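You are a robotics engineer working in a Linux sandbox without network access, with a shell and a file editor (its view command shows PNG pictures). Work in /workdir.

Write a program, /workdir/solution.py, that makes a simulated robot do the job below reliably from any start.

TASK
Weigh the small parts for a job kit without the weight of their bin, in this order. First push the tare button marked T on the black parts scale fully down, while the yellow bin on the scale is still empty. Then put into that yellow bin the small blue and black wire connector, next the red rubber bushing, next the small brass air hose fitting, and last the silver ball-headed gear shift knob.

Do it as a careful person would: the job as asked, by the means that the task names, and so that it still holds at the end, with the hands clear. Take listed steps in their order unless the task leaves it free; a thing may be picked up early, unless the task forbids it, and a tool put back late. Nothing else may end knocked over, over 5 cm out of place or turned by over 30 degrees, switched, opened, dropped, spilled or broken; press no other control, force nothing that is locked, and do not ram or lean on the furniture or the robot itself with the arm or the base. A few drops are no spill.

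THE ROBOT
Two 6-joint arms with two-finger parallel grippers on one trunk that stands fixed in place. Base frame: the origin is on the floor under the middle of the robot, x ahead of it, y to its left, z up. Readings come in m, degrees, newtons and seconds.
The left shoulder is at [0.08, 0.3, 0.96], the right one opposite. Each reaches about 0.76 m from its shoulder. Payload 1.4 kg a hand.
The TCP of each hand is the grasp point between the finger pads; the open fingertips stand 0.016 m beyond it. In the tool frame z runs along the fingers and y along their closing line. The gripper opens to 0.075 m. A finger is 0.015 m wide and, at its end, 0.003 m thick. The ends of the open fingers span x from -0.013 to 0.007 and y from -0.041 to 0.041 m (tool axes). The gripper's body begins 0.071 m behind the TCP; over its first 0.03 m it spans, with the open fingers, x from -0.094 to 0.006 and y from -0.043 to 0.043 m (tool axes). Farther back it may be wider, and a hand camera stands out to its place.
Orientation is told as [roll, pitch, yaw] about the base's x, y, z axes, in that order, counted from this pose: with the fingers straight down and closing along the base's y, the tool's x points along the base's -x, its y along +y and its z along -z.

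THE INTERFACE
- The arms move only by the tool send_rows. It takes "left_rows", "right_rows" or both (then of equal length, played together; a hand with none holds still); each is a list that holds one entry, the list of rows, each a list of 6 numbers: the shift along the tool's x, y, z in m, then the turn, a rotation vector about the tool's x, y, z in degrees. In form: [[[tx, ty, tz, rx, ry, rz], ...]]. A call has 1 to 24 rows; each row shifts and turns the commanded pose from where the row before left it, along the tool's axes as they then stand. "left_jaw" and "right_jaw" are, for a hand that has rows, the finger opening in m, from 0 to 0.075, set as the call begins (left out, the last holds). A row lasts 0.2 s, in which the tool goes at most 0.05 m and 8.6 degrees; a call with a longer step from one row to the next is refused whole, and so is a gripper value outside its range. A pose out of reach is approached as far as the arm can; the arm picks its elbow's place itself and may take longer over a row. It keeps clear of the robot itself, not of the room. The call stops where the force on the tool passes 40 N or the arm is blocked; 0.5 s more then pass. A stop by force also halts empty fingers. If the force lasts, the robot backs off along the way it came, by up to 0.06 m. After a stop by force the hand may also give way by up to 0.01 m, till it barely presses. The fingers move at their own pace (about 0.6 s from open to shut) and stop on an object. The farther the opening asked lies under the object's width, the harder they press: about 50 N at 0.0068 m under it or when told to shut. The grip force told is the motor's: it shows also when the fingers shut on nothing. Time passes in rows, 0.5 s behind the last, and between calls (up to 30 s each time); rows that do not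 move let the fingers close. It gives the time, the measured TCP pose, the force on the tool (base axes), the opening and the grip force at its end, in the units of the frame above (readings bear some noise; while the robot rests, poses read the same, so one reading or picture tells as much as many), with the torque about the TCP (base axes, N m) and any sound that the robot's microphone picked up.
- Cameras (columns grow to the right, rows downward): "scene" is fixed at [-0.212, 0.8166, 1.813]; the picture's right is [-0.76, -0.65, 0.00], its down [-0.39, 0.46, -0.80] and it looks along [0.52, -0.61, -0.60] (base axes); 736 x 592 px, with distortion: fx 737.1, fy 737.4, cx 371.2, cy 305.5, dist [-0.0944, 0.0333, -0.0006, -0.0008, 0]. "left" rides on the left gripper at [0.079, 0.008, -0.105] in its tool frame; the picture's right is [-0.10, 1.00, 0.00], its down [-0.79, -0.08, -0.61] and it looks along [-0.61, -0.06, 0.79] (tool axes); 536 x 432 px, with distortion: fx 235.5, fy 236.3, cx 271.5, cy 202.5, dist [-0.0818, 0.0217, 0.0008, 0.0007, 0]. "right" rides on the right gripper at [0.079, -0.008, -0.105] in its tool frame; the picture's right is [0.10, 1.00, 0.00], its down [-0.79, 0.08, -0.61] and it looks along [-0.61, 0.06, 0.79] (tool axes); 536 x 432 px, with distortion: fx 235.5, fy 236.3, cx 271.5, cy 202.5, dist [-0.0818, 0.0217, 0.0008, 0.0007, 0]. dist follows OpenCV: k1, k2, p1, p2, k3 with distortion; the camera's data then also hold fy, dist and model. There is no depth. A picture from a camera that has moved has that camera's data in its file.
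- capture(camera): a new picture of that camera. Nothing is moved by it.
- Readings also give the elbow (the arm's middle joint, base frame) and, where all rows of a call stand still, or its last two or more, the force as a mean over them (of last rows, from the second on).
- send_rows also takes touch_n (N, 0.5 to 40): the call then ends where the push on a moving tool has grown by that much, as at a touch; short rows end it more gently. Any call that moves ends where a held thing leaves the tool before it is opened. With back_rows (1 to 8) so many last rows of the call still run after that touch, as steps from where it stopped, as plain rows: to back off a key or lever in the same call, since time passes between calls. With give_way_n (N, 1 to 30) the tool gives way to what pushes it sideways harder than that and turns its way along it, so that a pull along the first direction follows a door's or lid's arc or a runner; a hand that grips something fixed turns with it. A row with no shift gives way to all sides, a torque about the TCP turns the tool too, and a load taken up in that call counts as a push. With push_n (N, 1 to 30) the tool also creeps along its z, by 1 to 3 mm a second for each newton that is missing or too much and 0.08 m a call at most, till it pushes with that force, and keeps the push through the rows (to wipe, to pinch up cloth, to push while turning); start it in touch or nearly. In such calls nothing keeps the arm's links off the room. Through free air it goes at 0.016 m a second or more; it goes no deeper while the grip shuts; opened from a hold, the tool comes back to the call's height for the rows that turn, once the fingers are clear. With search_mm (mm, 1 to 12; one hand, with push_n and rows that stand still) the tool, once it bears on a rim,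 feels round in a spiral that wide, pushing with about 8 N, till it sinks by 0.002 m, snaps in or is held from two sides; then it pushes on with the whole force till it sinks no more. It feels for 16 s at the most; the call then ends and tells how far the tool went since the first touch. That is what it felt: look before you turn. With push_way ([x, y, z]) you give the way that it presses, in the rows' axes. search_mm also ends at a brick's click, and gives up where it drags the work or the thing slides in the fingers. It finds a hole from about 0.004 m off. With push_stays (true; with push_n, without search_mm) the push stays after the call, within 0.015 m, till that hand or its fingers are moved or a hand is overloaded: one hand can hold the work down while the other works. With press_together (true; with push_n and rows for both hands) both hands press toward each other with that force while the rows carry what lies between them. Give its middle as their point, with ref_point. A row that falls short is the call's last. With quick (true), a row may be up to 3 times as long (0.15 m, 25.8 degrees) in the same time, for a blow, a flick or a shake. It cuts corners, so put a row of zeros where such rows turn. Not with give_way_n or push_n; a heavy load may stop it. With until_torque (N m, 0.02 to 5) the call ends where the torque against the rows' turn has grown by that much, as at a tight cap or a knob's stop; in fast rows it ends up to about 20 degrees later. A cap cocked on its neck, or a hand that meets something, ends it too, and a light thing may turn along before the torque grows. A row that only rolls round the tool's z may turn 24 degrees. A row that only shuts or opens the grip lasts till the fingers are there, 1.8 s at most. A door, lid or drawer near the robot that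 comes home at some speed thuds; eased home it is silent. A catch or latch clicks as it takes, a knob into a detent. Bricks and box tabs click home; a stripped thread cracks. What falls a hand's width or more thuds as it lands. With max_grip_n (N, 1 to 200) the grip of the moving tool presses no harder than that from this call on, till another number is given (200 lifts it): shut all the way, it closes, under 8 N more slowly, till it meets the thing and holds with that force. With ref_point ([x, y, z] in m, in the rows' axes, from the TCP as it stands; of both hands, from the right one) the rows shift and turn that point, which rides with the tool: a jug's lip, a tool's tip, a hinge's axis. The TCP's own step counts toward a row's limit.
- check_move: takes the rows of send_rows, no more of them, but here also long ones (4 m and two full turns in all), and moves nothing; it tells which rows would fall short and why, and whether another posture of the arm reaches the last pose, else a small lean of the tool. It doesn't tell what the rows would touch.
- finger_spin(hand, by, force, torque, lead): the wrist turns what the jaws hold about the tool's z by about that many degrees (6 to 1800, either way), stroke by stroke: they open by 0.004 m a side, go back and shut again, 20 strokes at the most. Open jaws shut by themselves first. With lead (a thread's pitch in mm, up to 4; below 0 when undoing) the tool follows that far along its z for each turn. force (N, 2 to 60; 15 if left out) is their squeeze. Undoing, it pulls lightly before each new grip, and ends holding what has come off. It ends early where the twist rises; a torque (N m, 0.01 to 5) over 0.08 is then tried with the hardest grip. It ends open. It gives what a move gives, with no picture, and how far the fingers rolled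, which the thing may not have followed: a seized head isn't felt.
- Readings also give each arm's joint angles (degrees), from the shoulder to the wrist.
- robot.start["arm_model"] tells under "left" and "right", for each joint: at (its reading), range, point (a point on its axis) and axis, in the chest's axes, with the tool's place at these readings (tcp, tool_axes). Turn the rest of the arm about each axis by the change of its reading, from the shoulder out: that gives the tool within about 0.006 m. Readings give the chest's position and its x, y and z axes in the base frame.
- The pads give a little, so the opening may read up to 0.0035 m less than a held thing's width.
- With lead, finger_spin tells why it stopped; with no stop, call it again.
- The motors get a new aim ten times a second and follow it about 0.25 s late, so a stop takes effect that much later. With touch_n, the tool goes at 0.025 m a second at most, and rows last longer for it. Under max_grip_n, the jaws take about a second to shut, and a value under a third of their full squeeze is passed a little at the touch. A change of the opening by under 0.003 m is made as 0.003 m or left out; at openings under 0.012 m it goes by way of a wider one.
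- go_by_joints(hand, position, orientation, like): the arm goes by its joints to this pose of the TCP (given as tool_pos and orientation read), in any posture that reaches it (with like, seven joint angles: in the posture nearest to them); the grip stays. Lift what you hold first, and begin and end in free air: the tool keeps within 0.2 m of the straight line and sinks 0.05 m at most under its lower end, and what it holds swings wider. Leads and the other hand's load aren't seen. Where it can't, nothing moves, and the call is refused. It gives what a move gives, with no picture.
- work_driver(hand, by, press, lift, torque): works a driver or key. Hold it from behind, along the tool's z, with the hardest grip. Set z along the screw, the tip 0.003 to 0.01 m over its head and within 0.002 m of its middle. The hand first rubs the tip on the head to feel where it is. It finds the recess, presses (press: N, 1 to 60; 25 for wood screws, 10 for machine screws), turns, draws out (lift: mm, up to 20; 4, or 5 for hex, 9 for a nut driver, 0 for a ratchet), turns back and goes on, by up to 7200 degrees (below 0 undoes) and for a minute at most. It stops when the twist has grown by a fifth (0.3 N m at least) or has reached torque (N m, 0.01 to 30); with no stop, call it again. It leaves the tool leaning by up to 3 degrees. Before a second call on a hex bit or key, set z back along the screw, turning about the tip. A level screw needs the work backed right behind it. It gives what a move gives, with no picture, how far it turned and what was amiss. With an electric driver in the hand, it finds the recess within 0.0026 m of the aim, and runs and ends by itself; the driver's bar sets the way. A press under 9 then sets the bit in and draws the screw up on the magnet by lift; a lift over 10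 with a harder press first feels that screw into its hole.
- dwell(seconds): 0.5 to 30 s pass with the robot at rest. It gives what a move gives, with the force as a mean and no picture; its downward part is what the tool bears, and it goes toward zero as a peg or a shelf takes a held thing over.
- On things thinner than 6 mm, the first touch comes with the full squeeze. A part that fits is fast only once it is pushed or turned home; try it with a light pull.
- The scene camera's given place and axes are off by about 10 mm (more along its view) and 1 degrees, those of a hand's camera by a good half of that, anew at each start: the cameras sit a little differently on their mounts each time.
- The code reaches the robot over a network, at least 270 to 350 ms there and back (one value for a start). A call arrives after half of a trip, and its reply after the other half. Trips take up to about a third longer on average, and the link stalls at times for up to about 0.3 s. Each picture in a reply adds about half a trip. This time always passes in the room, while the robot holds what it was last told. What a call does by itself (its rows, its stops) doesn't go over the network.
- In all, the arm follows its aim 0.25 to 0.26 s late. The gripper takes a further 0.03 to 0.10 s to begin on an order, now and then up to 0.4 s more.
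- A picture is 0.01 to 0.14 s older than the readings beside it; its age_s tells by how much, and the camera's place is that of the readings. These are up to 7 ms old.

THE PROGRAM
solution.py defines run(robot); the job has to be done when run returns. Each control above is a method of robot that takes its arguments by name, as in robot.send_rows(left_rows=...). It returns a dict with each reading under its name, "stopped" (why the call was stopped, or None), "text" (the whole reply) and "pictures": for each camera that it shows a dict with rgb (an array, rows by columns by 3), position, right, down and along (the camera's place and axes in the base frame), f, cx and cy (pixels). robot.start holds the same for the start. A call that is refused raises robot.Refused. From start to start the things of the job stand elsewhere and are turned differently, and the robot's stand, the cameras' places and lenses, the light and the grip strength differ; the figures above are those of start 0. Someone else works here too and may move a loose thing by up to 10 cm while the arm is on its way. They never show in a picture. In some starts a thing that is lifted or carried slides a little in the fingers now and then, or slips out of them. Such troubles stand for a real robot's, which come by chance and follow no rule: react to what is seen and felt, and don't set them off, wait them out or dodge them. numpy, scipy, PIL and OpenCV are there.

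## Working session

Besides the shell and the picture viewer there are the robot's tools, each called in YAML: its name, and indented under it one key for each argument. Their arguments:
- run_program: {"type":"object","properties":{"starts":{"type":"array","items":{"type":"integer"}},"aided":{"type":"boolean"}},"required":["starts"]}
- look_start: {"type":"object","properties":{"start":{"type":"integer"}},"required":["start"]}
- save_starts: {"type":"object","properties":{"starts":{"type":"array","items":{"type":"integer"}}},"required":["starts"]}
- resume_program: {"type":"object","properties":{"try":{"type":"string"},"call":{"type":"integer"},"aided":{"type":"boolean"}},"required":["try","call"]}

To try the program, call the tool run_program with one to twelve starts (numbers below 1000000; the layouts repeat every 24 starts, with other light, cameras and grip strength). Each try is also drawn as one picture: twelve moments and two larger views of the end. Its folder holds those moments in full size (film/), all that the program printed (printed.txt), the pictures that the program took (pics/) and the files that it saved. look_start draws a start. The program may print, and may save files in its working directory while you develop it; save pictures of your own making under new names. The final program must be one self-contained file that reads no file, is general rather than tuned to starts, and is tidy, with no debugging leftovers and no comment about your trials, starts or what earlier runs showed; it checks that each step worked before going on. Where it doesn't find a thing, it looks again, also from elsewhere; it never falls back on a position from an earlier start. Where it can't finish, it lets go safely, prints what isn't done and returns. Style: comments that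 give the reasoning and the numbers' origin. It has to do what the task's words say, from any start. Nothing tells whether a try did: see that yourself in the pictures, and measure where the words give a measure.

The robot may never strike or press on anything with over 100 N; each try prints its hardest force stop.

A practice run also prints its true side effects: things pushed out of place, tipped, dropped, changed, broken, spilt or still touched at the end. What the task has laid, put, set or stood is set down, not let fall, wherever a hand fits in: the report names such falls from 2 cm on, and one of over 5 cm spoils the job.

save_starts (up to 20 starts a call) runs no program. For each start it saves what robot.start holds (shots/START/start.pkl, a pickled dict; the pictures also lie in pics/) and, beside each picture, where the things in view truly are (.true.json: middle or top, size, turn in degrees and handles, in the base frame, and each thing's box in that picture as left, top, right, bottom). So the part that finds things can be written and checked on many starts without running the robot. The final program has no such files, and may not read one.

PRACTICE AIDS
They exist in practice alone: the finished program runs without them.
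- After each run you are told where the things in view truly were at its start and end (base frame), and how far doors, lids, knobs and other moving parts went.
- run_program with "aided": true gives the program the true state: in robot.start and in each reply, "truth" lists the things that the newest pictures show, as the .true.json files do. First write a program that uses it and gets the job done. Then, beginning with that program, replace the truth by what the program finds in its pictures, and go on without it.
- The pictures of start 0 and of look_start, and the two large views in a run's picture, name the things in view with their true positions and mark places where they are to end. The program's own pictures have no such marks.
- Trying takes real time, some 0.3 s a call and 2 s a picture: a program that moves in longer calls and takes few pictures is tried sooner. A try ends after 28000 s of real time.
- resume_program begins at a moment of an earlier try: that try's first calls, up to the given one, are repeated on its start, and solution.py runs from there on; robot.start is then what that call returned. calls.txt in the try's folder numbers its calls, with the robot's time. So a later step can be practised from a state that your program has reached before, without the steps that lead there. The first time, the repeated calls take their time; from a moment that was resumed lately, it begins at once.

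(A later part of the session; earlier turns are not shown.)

View /workdir/pics/m0.png

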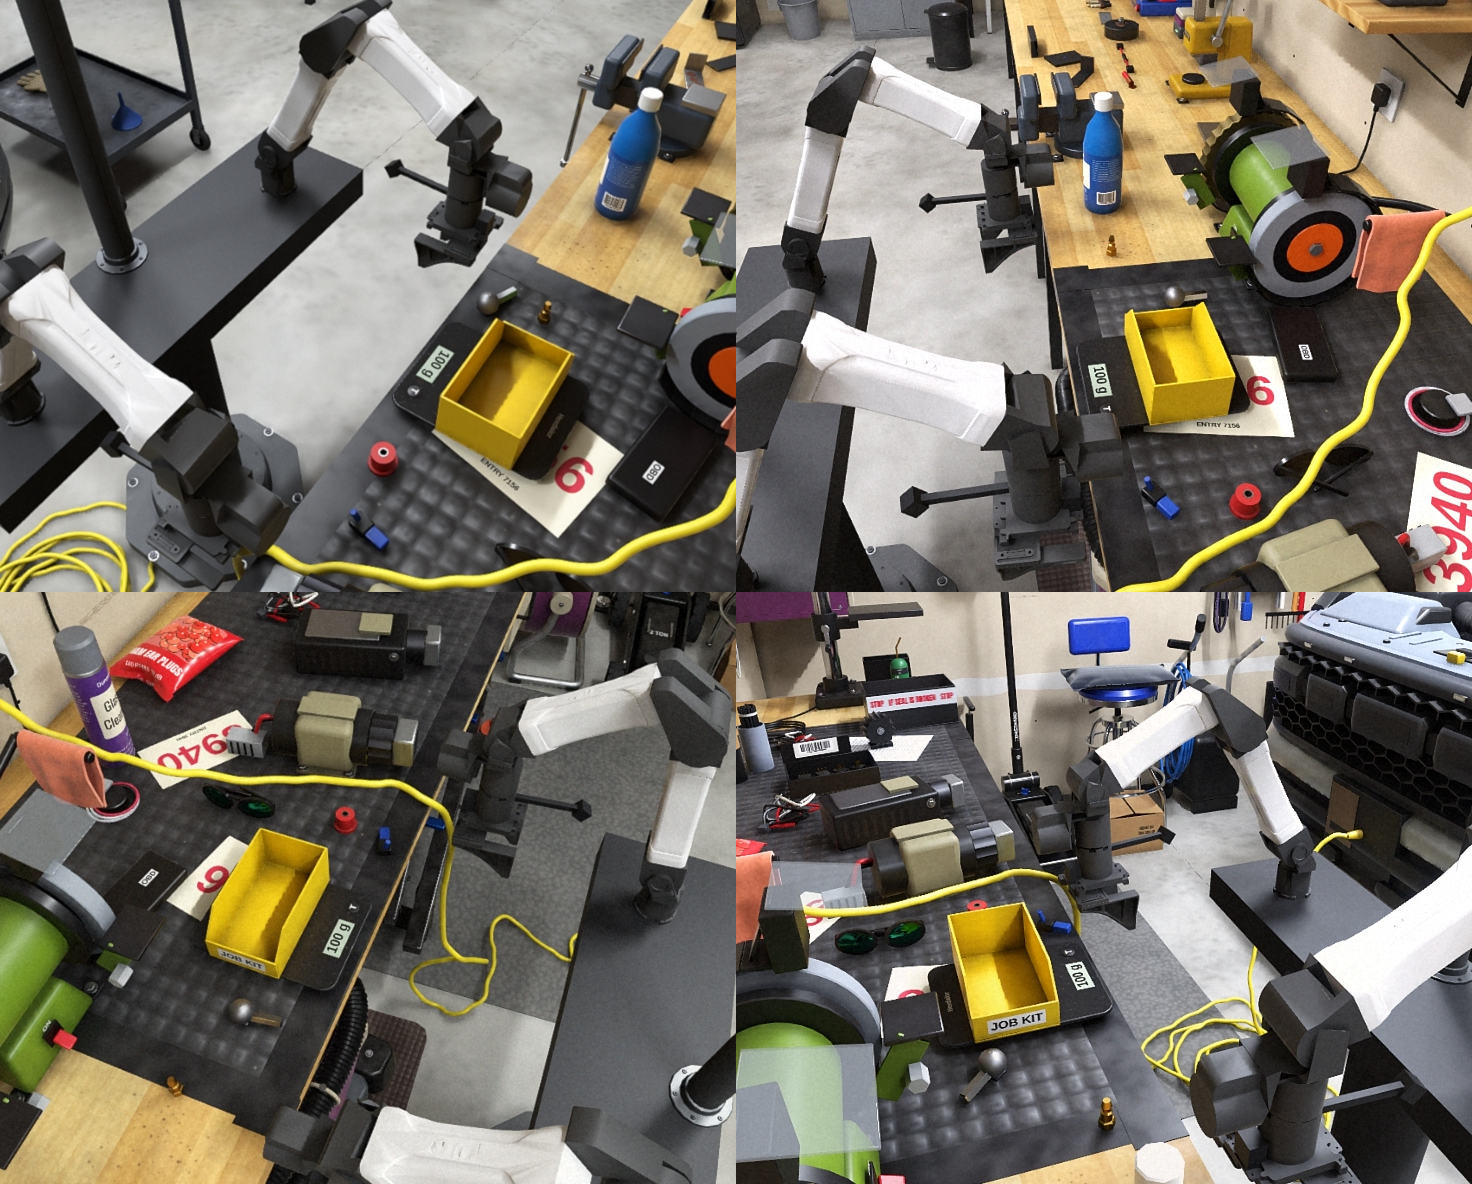

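View /workdir/pics/m1.png

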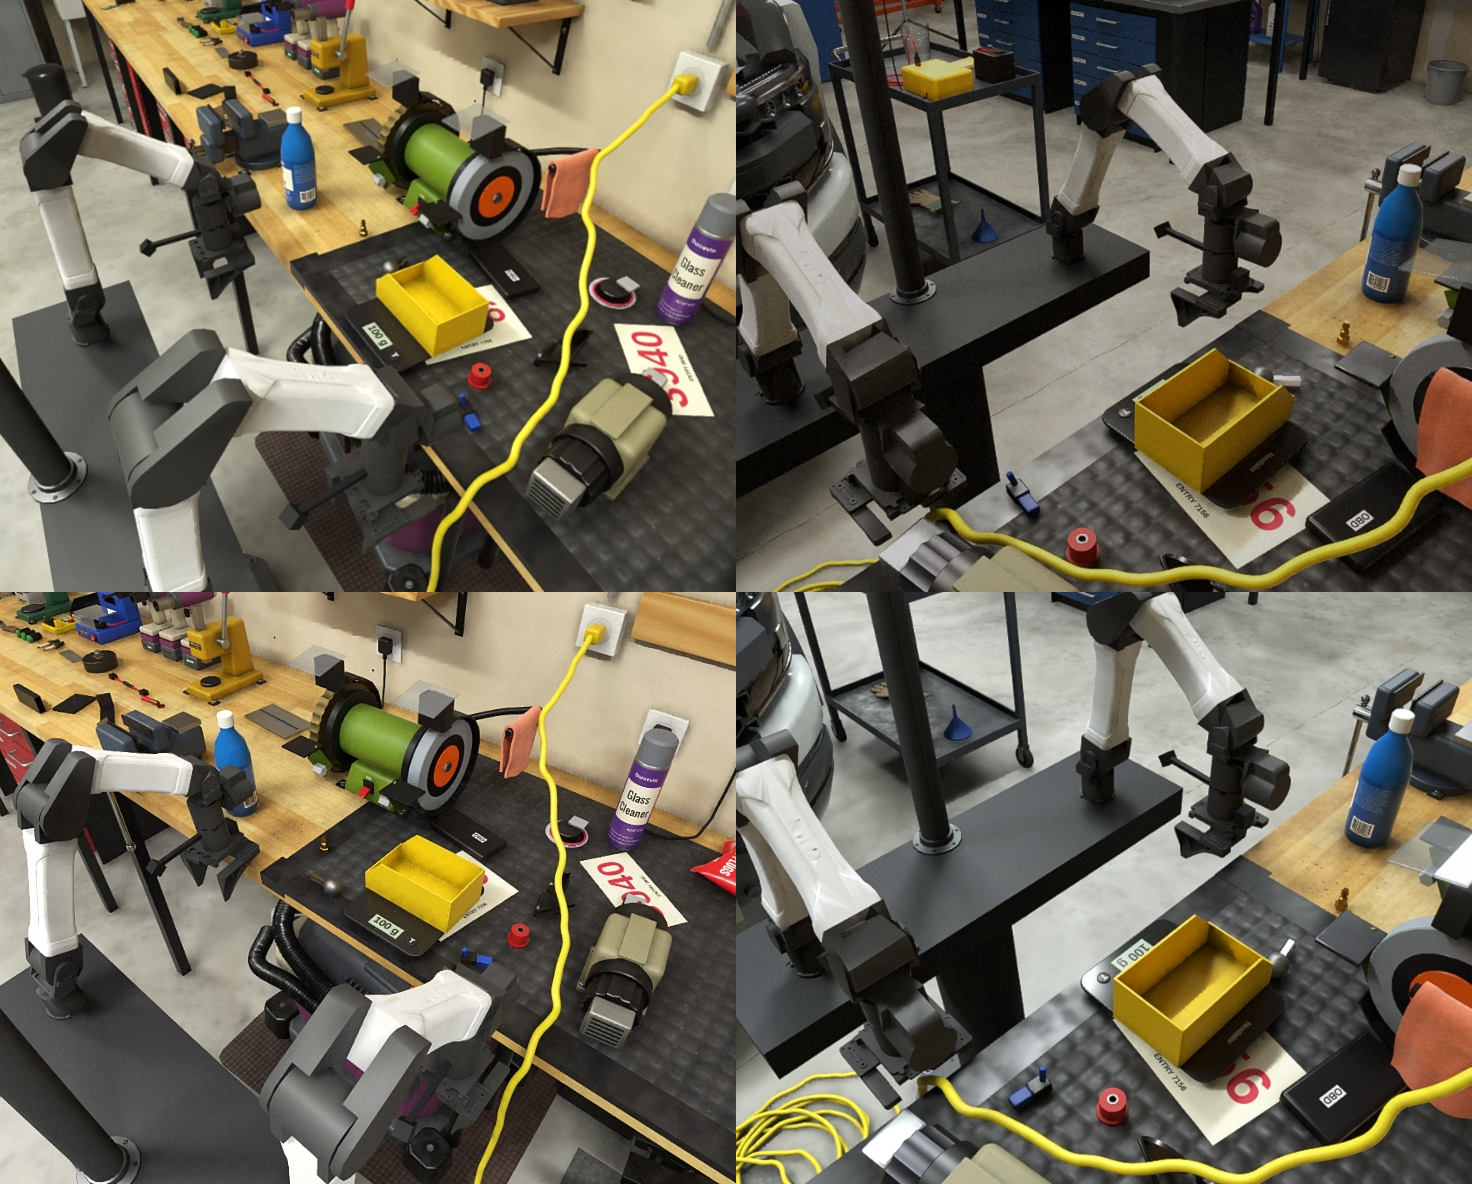

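```bash
cd /workdir; mkdir -p dev; cat > dev/kin.py <<'E'
import numpy as np, cv2, pickle, time
from scipy.spatial.transform import Rotation as Rot
DOWN = np.diag([-1.0, 1.0, -1.0])
def rotv(v):
    return cv2.Rodrigues(np.asarray(v, float))[0]
def logr(R):
    return Rot.from_matrix(R).as_rotvec()
def pose(R, p):
    T = np.eye(4); T[:3, :3] = R; T[:3, 3] = p; return T
def read_pose(r, side):
    return pose(Rot.from_euler('xyz', r[side + '_orientation'], degrees=True).as_matrix() @ DOWN, r[side + '_tool_pos'])
class Kin:
    def __init__(s, start, side):
        m = start['arm_model'][side]; k = [0, 1, 3, 4, 5, 6]
        c = np.array(start['chest position'])
        s.q0 = np.radians(np.array(m['at'])[k]); s.lim = np.radians(np.array(m['range'])[k])
        s.pt = np.array(m['point'])[k] + c; s.ax = np.array(m['axis'])[k]
        s.ax /= np.linalg.norm(s.ax, axis=1)[:, None]
        s.T0 = pose(Rot.from_matrix(np.array(m['tool_axes']).T).as_matrix(), np.array(m['tcp']) + c)
    def fk(s, q, full=False):
        T = np.eye(4); P = []; A = []
        for p, a, d in zip(s.pt, s.ax, q - s.q0):
            P.append(T[:3, :3] @ p + T[:3, 3]); A.append(T[:3, :3] @ a)
            R = rotv(a * d); T = T @ pose(R, p - R @ p)
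        T = T @ s.T0
        return (T, np.array(P), np.array(A)) if full else T
    def ik(s, G, q=None):
        q = s.q0.copy() if q is None else q.copy()
        for i in range(100):
            T, P, A = s.fk(q, True)
            e = np.r_[G[:3, 3] - T[:3, 3], 0.2 * logr(G[:3, :3] @ T[:3, :3].T)]
            if np.linalg.norm(e) < 1e-5: return q
            J = np.r_[np.cross(A, T[:3, 3] - P).T, 0.2 * A.T]
            d = np.linalg.solve(J.T @ J + 1e-5 * np.eye(6), J.T @ e)
            q = np.clip(q + d * min(1, 0.3 / np.abs(d).max()), s.lim[:, 0], s.lim[:, 1])
        return None
def joints(r, side):
    return np.radians(np.array(r[side + '_joint angles'])[[0, 1, 3, 4, 5, 6]])
def aim(az, tilt, roll):
    az, tilt, roll = np.radians([az, tilt, roll])
    return rotv([0, 0, az]) @ rotv([0, -tilt, 0]) @ DOWN @ rotv([0, 0, roll])
def rows_between(A, B, step=0.03, turn=7.0):
    d = B[:3, 3] - A[:3, 3]; w = logr(A[:3, :3].T @ B[:3, :3])
    n = int(max(1, np.ceil(np.linalg.norm(d) / step), np.ceil(np.degrees(np.linalg.norm(w)) / turn)))
    return [[*map(float, (A[:3, :3] @ rotv(w * i / n)).T @ d / n), *map(float, np.degrees(w / n))] for i in range(n)]
E
cat > dev/e1.py <<'E'
def run(robot):
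    log=[('start',None,None,robot.start)]
    truth={t['name']:t for t in robot.start['truth']} if isinstance(robot.start['truth'],list) else None
    print(type(robot.start['truth']), str(robot.start['truth'])[:600])
    for side,sg in (('right',-1),('left',1)):
        K=Kin(robot.start,side); cmd=read_pose(robot.start,side)
        def go(G,**kw):
            nonlocal cmd
            q=K.ik(G)
            if q is None: print('no ik'); return
            rows=rows_between(cmd,G)
            while rows:
                t=time.time()
                r=robot.send_rows(**{side+'_rows':[rows[:24]]},**kw); rows=rows[24:]
            cmd=G; M=read_pose(r,side); F=K.fk(joints(r,side))
            print(side,'t',r['clock'],'real %.1f'%(time.time()-t),'stop',r['stopped'],'pics',list(r['pictures']),'err',np.round((M[:3,3]-G[:3,3])*1000,1),np.round(np.degrees(logr(M[:3,:3]@G[:3,:3].T)),1),'fk',np.round((F[:3,3]-M[:3,3])*1000,1),'dq',np.round(np.degrees(joints(r,side)-q),1),'F',r[side+'_ft_force'])
            log.append(('move',side,G,r)); return r
        def cap(c):
            r=robot.capture(camera=c); log.append(('cap',c,cmd,r)); return r
        G=cmd.copy(); G[:3,3]=[0.30,sg*0.3,1.06]; r=go(G); print(r['text'])
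        def P(az,rr,z,tilt,roll):
            a=np.radians(-sg*az)
            return pose(aim(-sg*az,tilt,roll),[0.06+rr*np.cos(a),sg*0.3+rr*np.sin(a),z])
        for a in [(15,0.38,1.12,25,0),(30,0.38,1.12,25,0),(33,0.43,1.06,20,0),(33,0.47,1.10,35,0),(33,0.50,1.12,35,60),(33,0.52,1.12,35,110),(33,0.50,1.12,35,-60),(33,0.52,1.12,35,-110),(18,0.47,1.04,25,0),(15,0.38,1.12,25,0)]:
            go(P(*a)); r=cap(side)
            if abs(a[4])>100: cap('scene')
        print(r['text'], r.keys())
        for w in (0.04,0.0,0.075):
            go(cmd,**{side+'_jaw':w}); cap(side)
        go(G)
    pickle.dump(log,open('log.pkl','wb'))
E
cat dev/kin.py dev/e1.py > solution.py
```

```text
(no output)
```

run_program:
  starts: [6]
  aided: true

```text
start 6: the program crashed; ended at 0 s after 0 calls; force stops 0; side effects: none; picture: runs/003_start6/film.png
truly, at the start (base frame, m): parts scale tare button middle [0.494, -0.015, 0.949], slid to -0.0 (shut 0.0, open 0.002); wire connector middle [0.511, -0.141, 0.947], turned -57.0 degrees; parts bin middle [0.598, 0.04, 0.986], turned 180.0 degrees; sway bar bushing middle [0.58, -0.168, 0.943], turned 127.0 degrees; air fitting middle [0.6, 0.196, 0.949], turned -31.0 degrees; shift knob middle [0.519, 0.195, 0.947], turned 100.0 degrees; onboard air compressor middle [0.67, -0.312, 0.984], turned -170.0 degrees; wheel cleaner bottle middle [0.577, 0.513, 1.042], turned -120.0 degrees; parts scale middle [0.58, 0.04, 0.939], turned -90.0 degrees; shop vacuum switch middle [0.582, 0.025, 0.677], turned to -0.0 degrees (shut 0.0, open 50.0); vacuum floor nozzle middle [0.694, 0.218, 0.673], turned -90.0 degrees
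truly, at the end (base frame, m): parts scale tare button middle [0.494, -0.015, 0.949], slid to -0.0 (shut 0.0, open 0.002); wire connector middle [0.511, -0.141, 0.947], turned -57.0 degrees; parts bin middle [0.598, 0.04, 0.986], turned 180.0 degrees; sway bar bushing middle [0.58, -0.168, 0.943], turned 127.0 degrees; air fitting middle [0.6, 0.196, 0.949], turned -31.0 degrees; shift knob middle [0.519, 0.195, 0.947], turned 100.0 degrees; onboard air compressor middle [0.67, -0.312, 0.984], turned -170.0 degrees; wheel cleaner bottle middle [0.577, 0.513, 1.042], turned -120.0 degrees; parts scale middle [0.58, 0.04, 0.939], turned -90.0 degrees; shop vacuum switch middle [0.582, 0.025, 0.677], turned to -0.0 degrees (shut 0.0, open 50.0); vacuum floor nozzle middle [0.694, 0.218, 0.673], turned -90.0 degrees
truly, parts that move: parts scale tare button slides from 0 (shut) to 2 (open) mm: -0 at the start, -0 to -0 on the way, -0 at the end; shop vacuum switch turns from 0 (shut) to 50 (open) degrees: -0 at the start, -0 to -0 on the way, -0 at the end
<class 'list'> [{'name': 'parts scale tare button', 'centre': [0.494, -0.015, 0.949], 'handles': [[0.494, -0.015, 0.951]], 'moves': 'slides', 'axis': [0.0, 0.0, -1.0], 'now': -0.0, 'shut_open': [0.0, 0.002]}, {'name': 'wire connector', 'centre': [0.511, -0.141, 0.947], 'size': [0.051, 0.02, 0.033], 'yaw': -57.0, 'tilt': 0, 'foot_top_z': [0.93, 0.963]}, {'name': 'parts bin', 'centre': [0.598, 0.04, 0.986], 'size': [0.105, 0.18, 0.075], 'yaw': 180.0, 'tilt': 0, 'foot_top_z': [0.948, 1.023]}, {'name': 'sway bar bushing', 'centre': [0.58, -0.168, 0.943], 'size': [0.037, 0.037, 0.027], 'yaw': 127.0, 'tilt': 0, 'f
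no ik
Traceback (most recent call last):
  File "solution.py", line 65, in run
    G=cmd.copy(); G[:3,3]=[0.30,sg*0.3,1.06]; r=go(G); print(r['text'])
                                                             ~^^^^^^^^
TypeError: 'NoneType' object is not subscriptable
```

```bash
cd /workdir; cat > dev/ws.py <<'E'
from kin import *
d=pickle.load(open('../shots/6/start.pkl','rb')); K=Kin(d,'right')
for roll in (0,60,90,112):
    print('roll',roll,' min tilt; r=',np.arange(0.3,0.76,0.04).round(2))
    for z in (0.945,0.975,1.0,1.05,1.1,1.15,1.2,1.3):
        o=[]
        for r in np.arange(0.3,0.76,0.04):
            for t in range(0,95,3):
                q=K.ik(pose(aim(0,t,roll),[0.06+r,-0.3,z]))
                if q is not None and np.degrees(q[2])>34: o.append(t);break
            else: o.append(-1)
        print('  z',z,' '.join('%4d'%v for v in o))
E
cd dev; time python3 ws.py
```

```text
roll 0  min tilt; r= [0.3  0.34 0.38 0.42 0.46 0.5  0.54 0.58 0.62 0.66 0.7  0.74]
  z 0.945    0    0    0    0    9   18   27   36   45   54   63   75
  z 0.975    0    0    0    6   12   21   30   39   48   57   66   78
  z 1.0    0    0    3    9   15   24   33   42   48   57   69   81
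  z 1.05    6    9   12   18   24   33   39   48   54   63   75   87
  z 1.1   18   21   24   27   33   39   48   54   63   69   81   93
  z 1.15   30   30   33   36   42   48   54   63   69   78   87   -1
  z 1.2   39   39   42   48   54   57   63   69   78   87   -1   -1
  z 1.3   60   63   66   69   75   78   84   90   -1   -1   -1   -1
roll 60  min tilt; r= [0.3  0.34 0.38 0.42 0.46 0.5  0.54 0.58 0.62 0.66 0.7  0.74]
  z 0.945    0    0    0    0    3   12   21   30   39   48   60   72
  z 0.975    0    0    0    3    9   15   24   33   42   51   60   75
  z 1.0    0    0    3    6   12   21   27   36   45   54   63   78
  z 1.05    6    9   12   15   18   27   36   42   51   60   69   84
  z 1.1   18   18   21   24   27   36   42   51   57   66   75   90
  z 1.15   27   27   30   33   39   45   51   57   66   72   84   -1
  z 1.2   36   36   39   42   48   54   60   66   72   81   93   -1
  z 1.3   57   57   60   66   69   72   78   84   93   -1   -1   -1
roll 90  min tilt; r= [0.3  0.34 0.38 0.42 0.46 0.5  0.54 0.58 0.62 0.66 0.7  0.74]
  z 0.945    0    0    0    0    0    9   18   24   33   42   54   69
  z 0.975    0    0    0    0    6   12   21   27   36   45   57   69
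  z 1.0    0    0    0    3    9   15   24   30   39   48   60   72
  z 1.05    6    6    9   12   15   21   30   36   45   54   66   78
  z 1.1   15   15   18   21   24   30   36   45   51   60   72   87
  z 1.15   27   27   27   30   33   39   45   51   60   69   78   -1
  z 1.2   36   36   36   39   42   48   54   60   69   78   90   -1
  z 1.3   54   54   57   60   63   69   72   81   87   -1   -1   -1
roll 112  min tilt; r= [0.3  0.34 0.38 0.42 0.46 0.5  0.54 0.58 0.62 0.66 0.7  0.74]
  z 0.945    0    0    0    0    0    3   12   21   30   39   51   63
  z 0.975    0    0    0    0    3    9   15   24   33   42   51   66
  z 1.0    0    0    0    3    6   12   18   27   36   45   54   69
  z 1.05    6    6    6    9   12   18   27   33   42   51   60   75
  z 1.1   15   15   15   18   21   27   33   42   48   57   66   81
  z 1.15   24   24   24   27   30   36   42   48   57   63   75   -1
  z 1.2   33   33   33   36   39   45   51   57   63   72   84   -1
  z 1.3   51   51   51   57   60   63   69   75   84   -1   -1   -1
real	1m40.468s
user	1m39.671s
sys	0m0.049s
```

```bash
cd /workdir; python3 - <<'E'
s=open('dev/e1.py').read()
s=s.replace("[0.30,sg*0.3,1.06]","[0.30,sg*0.3,1.0]").replace("    print(type(robot.start['truth']), str(robot.start['truth'])[:600])\n","")
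s=s.replace("[(15,0.38,1.12,25,0),(30,0.38,1.12,25,0),(33,0.43,1.06,20,0),(33,0.47,1.10,35,0),(33,0.50,1.12,35,60),(33,0.52,1.12,35,110),(33,0.50,1.12,35,-60),(33,0.52,1.12,35,-110),(18,0.47,1.04,25,0),(15,0.38,1.12,25,0)]",
"[(15,0.38,1.12,31,0),(30,0.38,1.12,31,0),(33,0.45,1.04,24,0),(30,0.47,1.12,42,0),(30,0.50,1.12,42,60),(30,0.52,1.12,40,110),(30,0.50,1.12,45,0),(30,0.52,1.12,40,-110),(20,0.47,1.12,42,0),(18,0.47,1.02,25,0),(15,0.38,1.12,31,0)]")
open('dev/e1.py','w').write(s)
E
cat dev/kin.py dev/e1.py > solution.py
```

```text
(no output)
```

run_program:
  starts: [6]
  aided: true

```text
start 6: the program ran to its end; ended at 89 s after 64 calls; force stops 0; side effects: none; picture: runs/004_start6/film.png
truly, at the start (base frame, m): parts scale tare button middle [0.494, -0.015, 0.949], slid to -0.0 (shut 0.0, open 0.002); wire connector middle [0.511, -0.141, 0.947], turned -57.0 degrees; parts bin middle [0.598, 0.04, 0.986], turned 180.0 degrees; sway bar bushing middle [0.58, -0.168, 0.943], turned 127.0 degrees; air fitting middle [0.6, 0.196, 0.949], turned -31.0 degrees; shift knob middle [0.519, 0.195, 0.947], turned 100.0 degrees; onboard air compressor middle [0.67, -0.312, 0.984], turned -170.0 degrees; wheel cleaner bottle middle [0.577, 0.513, 1.042], turned -120.0 degrees; parts scale middle [0.58, 0.04, 0.939], turned -90.0 degrees; shop vacuum switch middle [0.582, 0.025, 0.677], turned to -0.0 degrees (shut 0.0, open 50.0); vacuum floor nozzle middle [0.694, 0.218, 0.673], turned -90.0 degrees
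truly, at the end (base frame, m): parts scale tare button middle [0.494, -0.015, 0.949], slid to -0.0 (shut 0.0, open 0.002); wire connector middle [0.511, -0.141, 0.947], turned -57.0 degrees; parts bin middle [0.598, 0.04, 0.986], turned 180.0 degrees; sway bar bushing middle [0.58, -0.168, 0.943], turned 127.0 degrees; air fitting middle [0.6, 0.196, 0.949], turned -31.0 degrees; shift knob middle [0.519, 0.195, 0.947], turned 100.0 degrees; wheel cleaner bottle middle [0.577, 0.513, 1.042], turned -120.0 degrees; onboard air compressor middle [0.67, -0.312, 0.984], turned -170.0 degrees; parts scale middle [0.58, 0.04, 0.939], turned -90.0 degrees
truly, parts that move: parts scale tare button slides from 0 (shut) to 2 (open) mm: -0 at the start, -0 to -0 on the way, -0 at the end; shop vacuum switch turns from 0 (shut) to 50 (open) degrees: -0 at the start, -0 to -0 on the way, -0 at the end; bench grinder stone turns from 0 (shut) to 360 (open) degrees: 0 at the start, 0 to 0 on the way, 0 at the end; bench grinder switch turns from 0 (shut) to 50 (open) degrees: -0 at the start, -0 to -0 on the way, -0 at the end
01, 1.2239]
left joints allow a turn about the tool's z of: [120.0, -120.0]
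chest position: [0.0, -0.0, 0.96]
chest axes: [[1.0, 0.0, 0.0], [0.0, 1.0, 0.0], [0.0, 0.0, 1.0]]
left t 48.6 real 3.0 stop None pics [] err [-0.1  2.   0.3] [-0.5  0.2  0.2] fk [ 0.3 -0.1 -0.2] dq [-0.5  0.1 -0.2  0.2 -0.5 -0. ] F [-5.0, 1.4, -6.8]
left t 50.7 real 2.1 stop None pics [] err [ 0.2  0.6 -2.9] [-0.1  0.6  0.3] fk [0.2 0.2 0.1] dq [-0.3  0.2  0.3  0.  -0.3  0.2] F [-2.7, 2.7, -4.3]
left t 53.0 real 2.0 stop None pics [] err [-1.3 -0.3  0.7] [-0.3 -0.3  0.2] fk [0.4 0.  0.2] dq [ 0.1 -0.8  1.2 -0.9  0.1  0.3] F [-8.2, 4.8, -5.1]
left t 55.0 real 1.9 stop None pics [] err [-0.1 -1.6 -6.6] [ 0.6  0.7 -0.1] fk [-0.1 -0.2  0.2] dq [ 0.3  0.5  0.4 -0.   0.3  0.1] F [7.4, -5.9, 7.2]
left t 58.4 real 3.6 stop None pics [] err [ 1.  -0.3 -3.8] [0.  0.5 0.3] fk [-0.5  0.2 -0.2] dq [-0.1  0.3  0.2 -0.  -0.1  0.3] F [8.4, -5.7, 6.7]
left t 61.4 real 3.1 stop None pics [] err [ 2.  -0.  -6.4] [0.1 0.8 0.4] fk [ 0.2  0.2 -0.6] dq [-0.2  0.7  0.1 -0.1 -0.1  0.4] F [2.3, -2.7, 2.6]
left t 66.7 real 4.8 stop None pics [] err [ 1.5 -1.1 -7.7] [ 0.8  0.7 -0.2] fk [ 0.2  0.1 -0.5] dq [ 0.1  0.9 -0.   0.2  0.2 -0.4] F [-4.0, 3.0, -5.3]
left t 71.3 real 5.0 stop None pics [] err [ 1.  -0.8 -5.9] [ 0.9  0.3 -0.1] fk [ 0.2  0.3 -0.4] dq [ 0.2  0.6 -0.   0.2  0.6 -0.4] F [8.8, -3.6, 6.1]
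left t 76.3 real 4.8 stop None pics [] err [-0.5 -2.4 -4.9] [-0.3  1.  -0. ] fk [-0.   0.1 -0.2] dq [ 0.1  0.6 -0.1  0.4 -0.4  0.4] F [6.3, -3.4, 4.7]
left t 78.5 real 2.3 stop None pics [] err [ 0.  -2.   5.9] [-0.4 -0.8 -0.3] fk [-0.1 -0.3  0.2] dq [ 0.2 -0.6 -0.2 -0.2 -0.2 -0.1] F [-11.3, 2.6, -6.7]
left t 80.8 real 2.2 stop None pics [] err [ 2.5 -0.7 -5.2] [ 0.3  0.8 -0. ] fk [-0.   0.1  0.1] dq [ 0.   0.9 -0.1  0.   0.  -0.1] F [2.6, -1.1, 0.3]
taken dict_keys(['stopped', 'text', 'taken', 'truth', 'pictures'])
left t 82.6 real 1.6 stop None pics [] err [ 2.7 -0.6 -3. ] [ 0.2  0.3 -0. ] fk [-0.5  0.1 -0.2] dq [ 0.   0.5  0.1 -0.3  0.  -0.1] F [3.7, -1.8, 3.6]
left t 84.5 real 1.8 stop None pics [] err [ 2.6 -0.7 -3.1] [ 0.2  0.2 -0.1] fk [-0.3  0.5 -0.1] dq [ 0.   0.5  0.1 -0.3  0.1 -0.1] F [3.0, -0.2, 2.0]
left t 86.5 real 1.9 stop None pics [] err [ 2.4 -0.7 -2.8] [ 0.2  0.1 -0.1] fk [-0.3 -0.2 -0.4] dq [ 0.1  0.5  0.1 -0.3  0.1 -0.1] F [2.4, -1.0, 0.5]
left t 89.3 real 3.0 stop None pics [] err [ 3.7 -2.  -0.4] [-0.2  0.1 -0.1] fk [ 0.  -0.4  0.1] dq [ 0.4  0.9 -0.9  0.1 -0.2  0.2] F [4.0, -0.3, 2.3]
```

```bash
cd /workdir; ls runs/004_start6 runs/004_start6/pics | tr '\n' ' '; head -42 runs/004_start6/printed.txt | cut -c1-200; cat > dev/mont.py <<'E'
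import sys,cv2,numpy as np
def mont(ims,cols,out,scale=1):
    ims=[cv2.imread(i) if isinstance(i,str) else i for i in ims]
    ims=[cv2.resize(i,None,fx=scale,fy=scale,interpolation=cv2.INTER_AREA if scale<1 else cv2.INTER_CUBIC) for i in ims]
    h=max(i.shape[0] for i in ims); w=max(i.shape[1] for i in ims); rows=-(-len(ims)//cols)
    W=np.zeros((rows*h,cols*w,3),np.uint8)
    for k,i in enumerate(ims): W[(k//cols)*h:(k//cols)*h+i.shape[0],(k%cols)*w:(k%cols)*w+i.shape[1]]=i
    cv2.imwrite(out,W)
if __name__=='__main__':
    ims=[]
    for f in sys.argv[4:]:
        i=cv2.imread(f)
        if '_left' in f or '_right' in f: i=np.ascontiguousarray(i[::-1,::-1])
        cv2.putText(i,f.split('/')[-1][:-4],(5,20),0,0.6,(0,255,0),2); ims.append(i)
    mont(ims,int(sys.argv[2]),sys.argv[1],float(sys.argv[3]))
E
python3 dev/mont.py pics/a.png 3 1 $(ls runs/004_start6/pics/*right.png | sed -n '2p;3p;4p;6p;7p;9p;11p;13p;14p')
```

```text
runs/004_start6: calls.txt film film.png log.pkl pics printed.txt solution.py  runs/004_start6/pics: 000_left.json 000_left.png 000_right.json 000_right.png 000_scene.json 000_scene.png 003_right.json 003_right.png 006_right.json 006_right.png 008_right.json 008_right.png 010_right.json 010_right.png 013_right.json 013_right.png 015_right.json 015_right.png 016_scene.json 016_scene.png 018_right.json 018_right.png 021_right.json 021_right.png 022_scene.json 022_scene.png 024_right.json 024_right.png 027_right.json 027_right.png 029_right.json 029_right.png 031_right.json 031_right.png 034_right.json 034_right.png 036_right.json 036_right.png 041_left.json 041_left.png 043_left.json 043_left.png 046_left.json 046_left.png 048_left.json 048_left.png 051_left.json 051_left.png 053_left.json 053_left.png 054_scene.json 054_scene.png 056_left.json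 056_left.png 059_left.json 059_left.png 060_scene.json 060_scene.png 062_left.json 062_left.png 065_left.json 065_left.png 067_left.json 067_left.png 069_left.json 069_left.png 072_left.json 072_left.png 074_left.json 074_left.png right t 1.5 real 2.0 stop None pics [] err [-1.   0.5 -5.4] [-0.   0.8 -0. ] fk [-0.1 -0.1  0.1] dq [ 0.1  0.4  0.9 -0.5 -0.   0.1] F [-2.5, -1.2, -3.1]
clock: 1.5
left_tool_pos: [0.3068, 0.3003, 0.8852]
left_orientation: [-0.5, -0.3, 0.1]
left_ft_force: [-0.2, -0.3, -0.2]
left_wrist_torque: [-0.01, 0.0, -0.02]
left_width: 0.075
left_finger_force: 0.1
left_joint angles: [-0.4, 7.9, 0.0, 118.2, 53.5, 89.5, -0.3]
left_elbow: [0.116, 0.3001, 1.2211]
right_tool_pos: [0.299, -0.2995, 0.9946]
right_orientation: [0.5, 0.7, 0.1]
right_ft_force: [-2.5, -1.2, -3.1]
right_wrist_torque: [0.01, -0.05, 0.02]
right_width: 0.075
right_finger_force: 0.0
right_joint angles: [-0.2, 3.0, 0.0, 98.3, 79.4, 89.5, -0.3]
right_elbow: [0.094, -0.2998, 1.224]
right joints allow a turn about the tool's z of: [120.0, -120.0]
chest position: [0.0, -0.0, 0.96]
chest axes: [[1.0, 0.0, 0.0], [0.0, 1.0, 0.0], [0.0, 0.0, 1.0]]
right t 3.8 real 2.9 stop None pics [] err [-2.6 -1.8 -1.8] [ 0.3  0.4 -0.2] fk [-0.2 -0.4  0.2] dq [-0.4 -0.7  1.2 -0.2 -0.4  0.1] F [-6.5, -3.1, -7.1]
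right t 6.0 real 2.4 stop None pics [] err [-2.  -1.4 -2.2] [0.2 0.2 0.2] fk [ 0.3  0.2 -0.4] dq [-0.2 -0.7  1.5 -0.6 -0.4 -0.1] F [0.5, -1.2, -0.8]
right t 8.3 real 2.2 stop None pics [] err [-2.7 -2.8  1.1] [ 0.   0.1 -0.1] fk [-0.1  0.7  0.2] dq [-0.1 -1.   1.3 -0.3 -0.2 -0.1] F [-8.4, -6.3, -6.1]
right t 10.2 real 2.0 stop None pics [] err [-1.7  1.3 -7.6] [-0.8  1.2  0.1] fk [-0.   0.3 -0.3] dq [0.3 0.5 0.5 0.4 0.1 0.1] F [-3.9, -0.7, -5.2]
right t 13.4 real 3.4 stop None pics [] err [-0.4  0.2 -1.3] [-0.4  0.1  0.1] fk [ 0.4 -0.3 -0. ] dq [ 0.1  0.2 -0.3  0.3  0.2 -0.3] F [6.3, 3.3, 5.1]
right t 16.5 real 2.9 stop None pics [] err [ 1.3 -0.6 -3.3] [-0.3  0.5  0. ] fk [-0.1 -0.1  0.3] dq [-0.1  0.6 -0.5  0.5 -0.  -0.2] F [8.4, 5.0, 5.9]
right t 21.6 real 5.1 stop None pics [] err [ 2.  -0.3 -3.8] [ 0.1  0.9 -0.4] fk [ 0.3 -0.3 -0.3] dq [-0.3  1.  -0.9  0.6 -0.2  0.5] F [6.2, 3.0, 3.9]
right t 26.2 real 5.6 stop None pics [] err [ 1.4  1.  -5.2] [-0.2  0.7 -0.3] fk [-0.1  0.3  0.3] dq [ 0.   0.8 -0.5  0.3 -0.1  0.5] F [-2.6, -2.3, -4.7]
right t 31.5 real 5.6 stop None pics [] err [ 2.2  2.2 -4.5] [-0.6  0.  -0.1] fk [-0.1  0.3  0.2] dq [ 0.4  0.4  0.4 -0.6  0.6  0. ] F [6.7, 2.0, 4.4]
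right t 33.8 real 2.4 stop None pics [] err [-2.   0.6  2.7] [ 0.  -0.4  0.1] fk [ 0.   0.  -0.3] dq [ 0.2 -0.9  1.  -0.5  0.2  0.1] F [-10.7, -2.5, -6.1]
right t 36.1 real 2.4 stop None pics [] err [ 2.9  2.5 -6.5] [-0.2  0.7  0.1] fk [ 0.2  0.3 -0.3] dq [ 0.3  0.8  0.5 -0.6  0.1  0.2] F [0.7, 0.7, -2.3]
taken dict_keys(['stopped', 'text', 'taken', 'truth', 'pictures'])
right t 37.9 real 1.8 stop None pics [] err [ 1.7  2.6 -4. ] [-0.2  0.6  0.1] fk [-0.   0.2 -0.5] dq [ 0.4  0.8 -0.1  0.   0.2  0.2] F [-0.4, 0.0, -2.6]
right t 39.7 real 1.8 stop None pics [] err [ 1.8  2.4 -3.9] [0.  0.6 0.1] fk [ 0.  -0.1 -0.6] dq [ 0.2  0.8 -0.1  0.  -0.1  0.2] F [0.5, 1.7, -0.7]
right t 41.8 real 2.1 stop None pics [] err [ 1.8  2.2 -3.8] [-0.1  0.6 -0. ] fk [ 0.1  0.3 -0.2] dq [ 0.3  0.8 -0.2  0.   0.1  0.3] F [0.1, -0.2, -3.0]
right t 44.6 real 2.9 stop None pics [] err [ 1.8  1.5 -1.5] [ 0.1  0.3 -0. ] fk [-0.1 -0.2  0.1] dq [ 0.2  0.6 -0.3 -0.  -0.1  0.3] F [0.9, 1.5, 0.2]
left t 46.2 real 1.9 stop None pics [] err [-1.4  0.  -4.8] [-0.   0.7  0. ] fk [-0.3  0.  -0.1] dq [-0.   0.3  0.9 -0.4  0.  -0. ] F [-2.8, -0.1, -3.2]
clock: 46.2
left_tool_pos: [0.2986, 0.3, 0.9952]
left_orientation: [-0.5, 0.4, 0.0]
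left_ft_force: [-2.8, -0.1, -3.2]
```

View /workdir/pics/a.png

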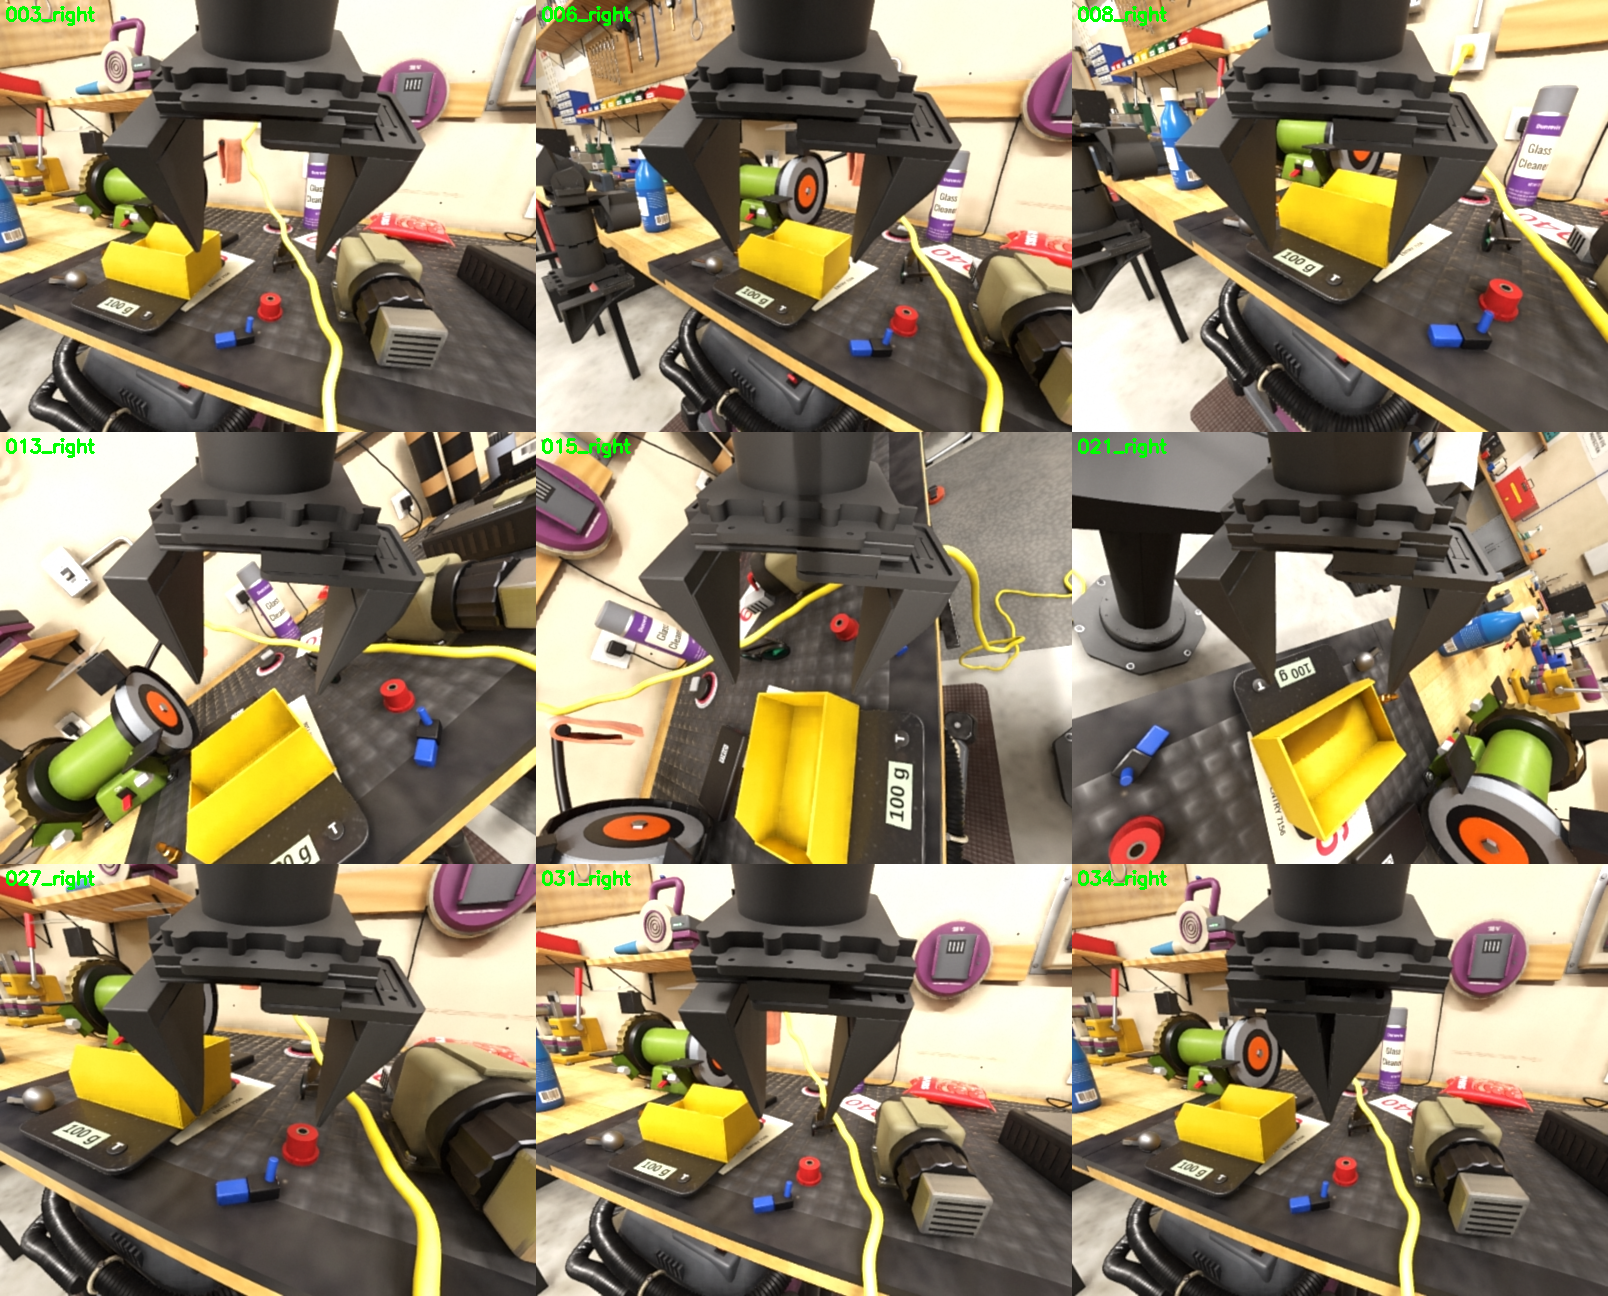

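```bash
cd /workdir
python3 - <<'E'
import sys; sys.path.insert(0,'dev')
from mont import *
R='runs/004_start6/pics/'
f=lambda n: np.ascontiguousarray(cv2.imread(R+n+'.png')[::-1,::-1])
mont([f('041_left'),f('046_left'),f('053_left'),f('065_left')],2,'pics/a.png')
mont([R+'016_scene.png',R+'054_scene.png'],2,'pics/b.png')
E
```

```text
(no output)
```

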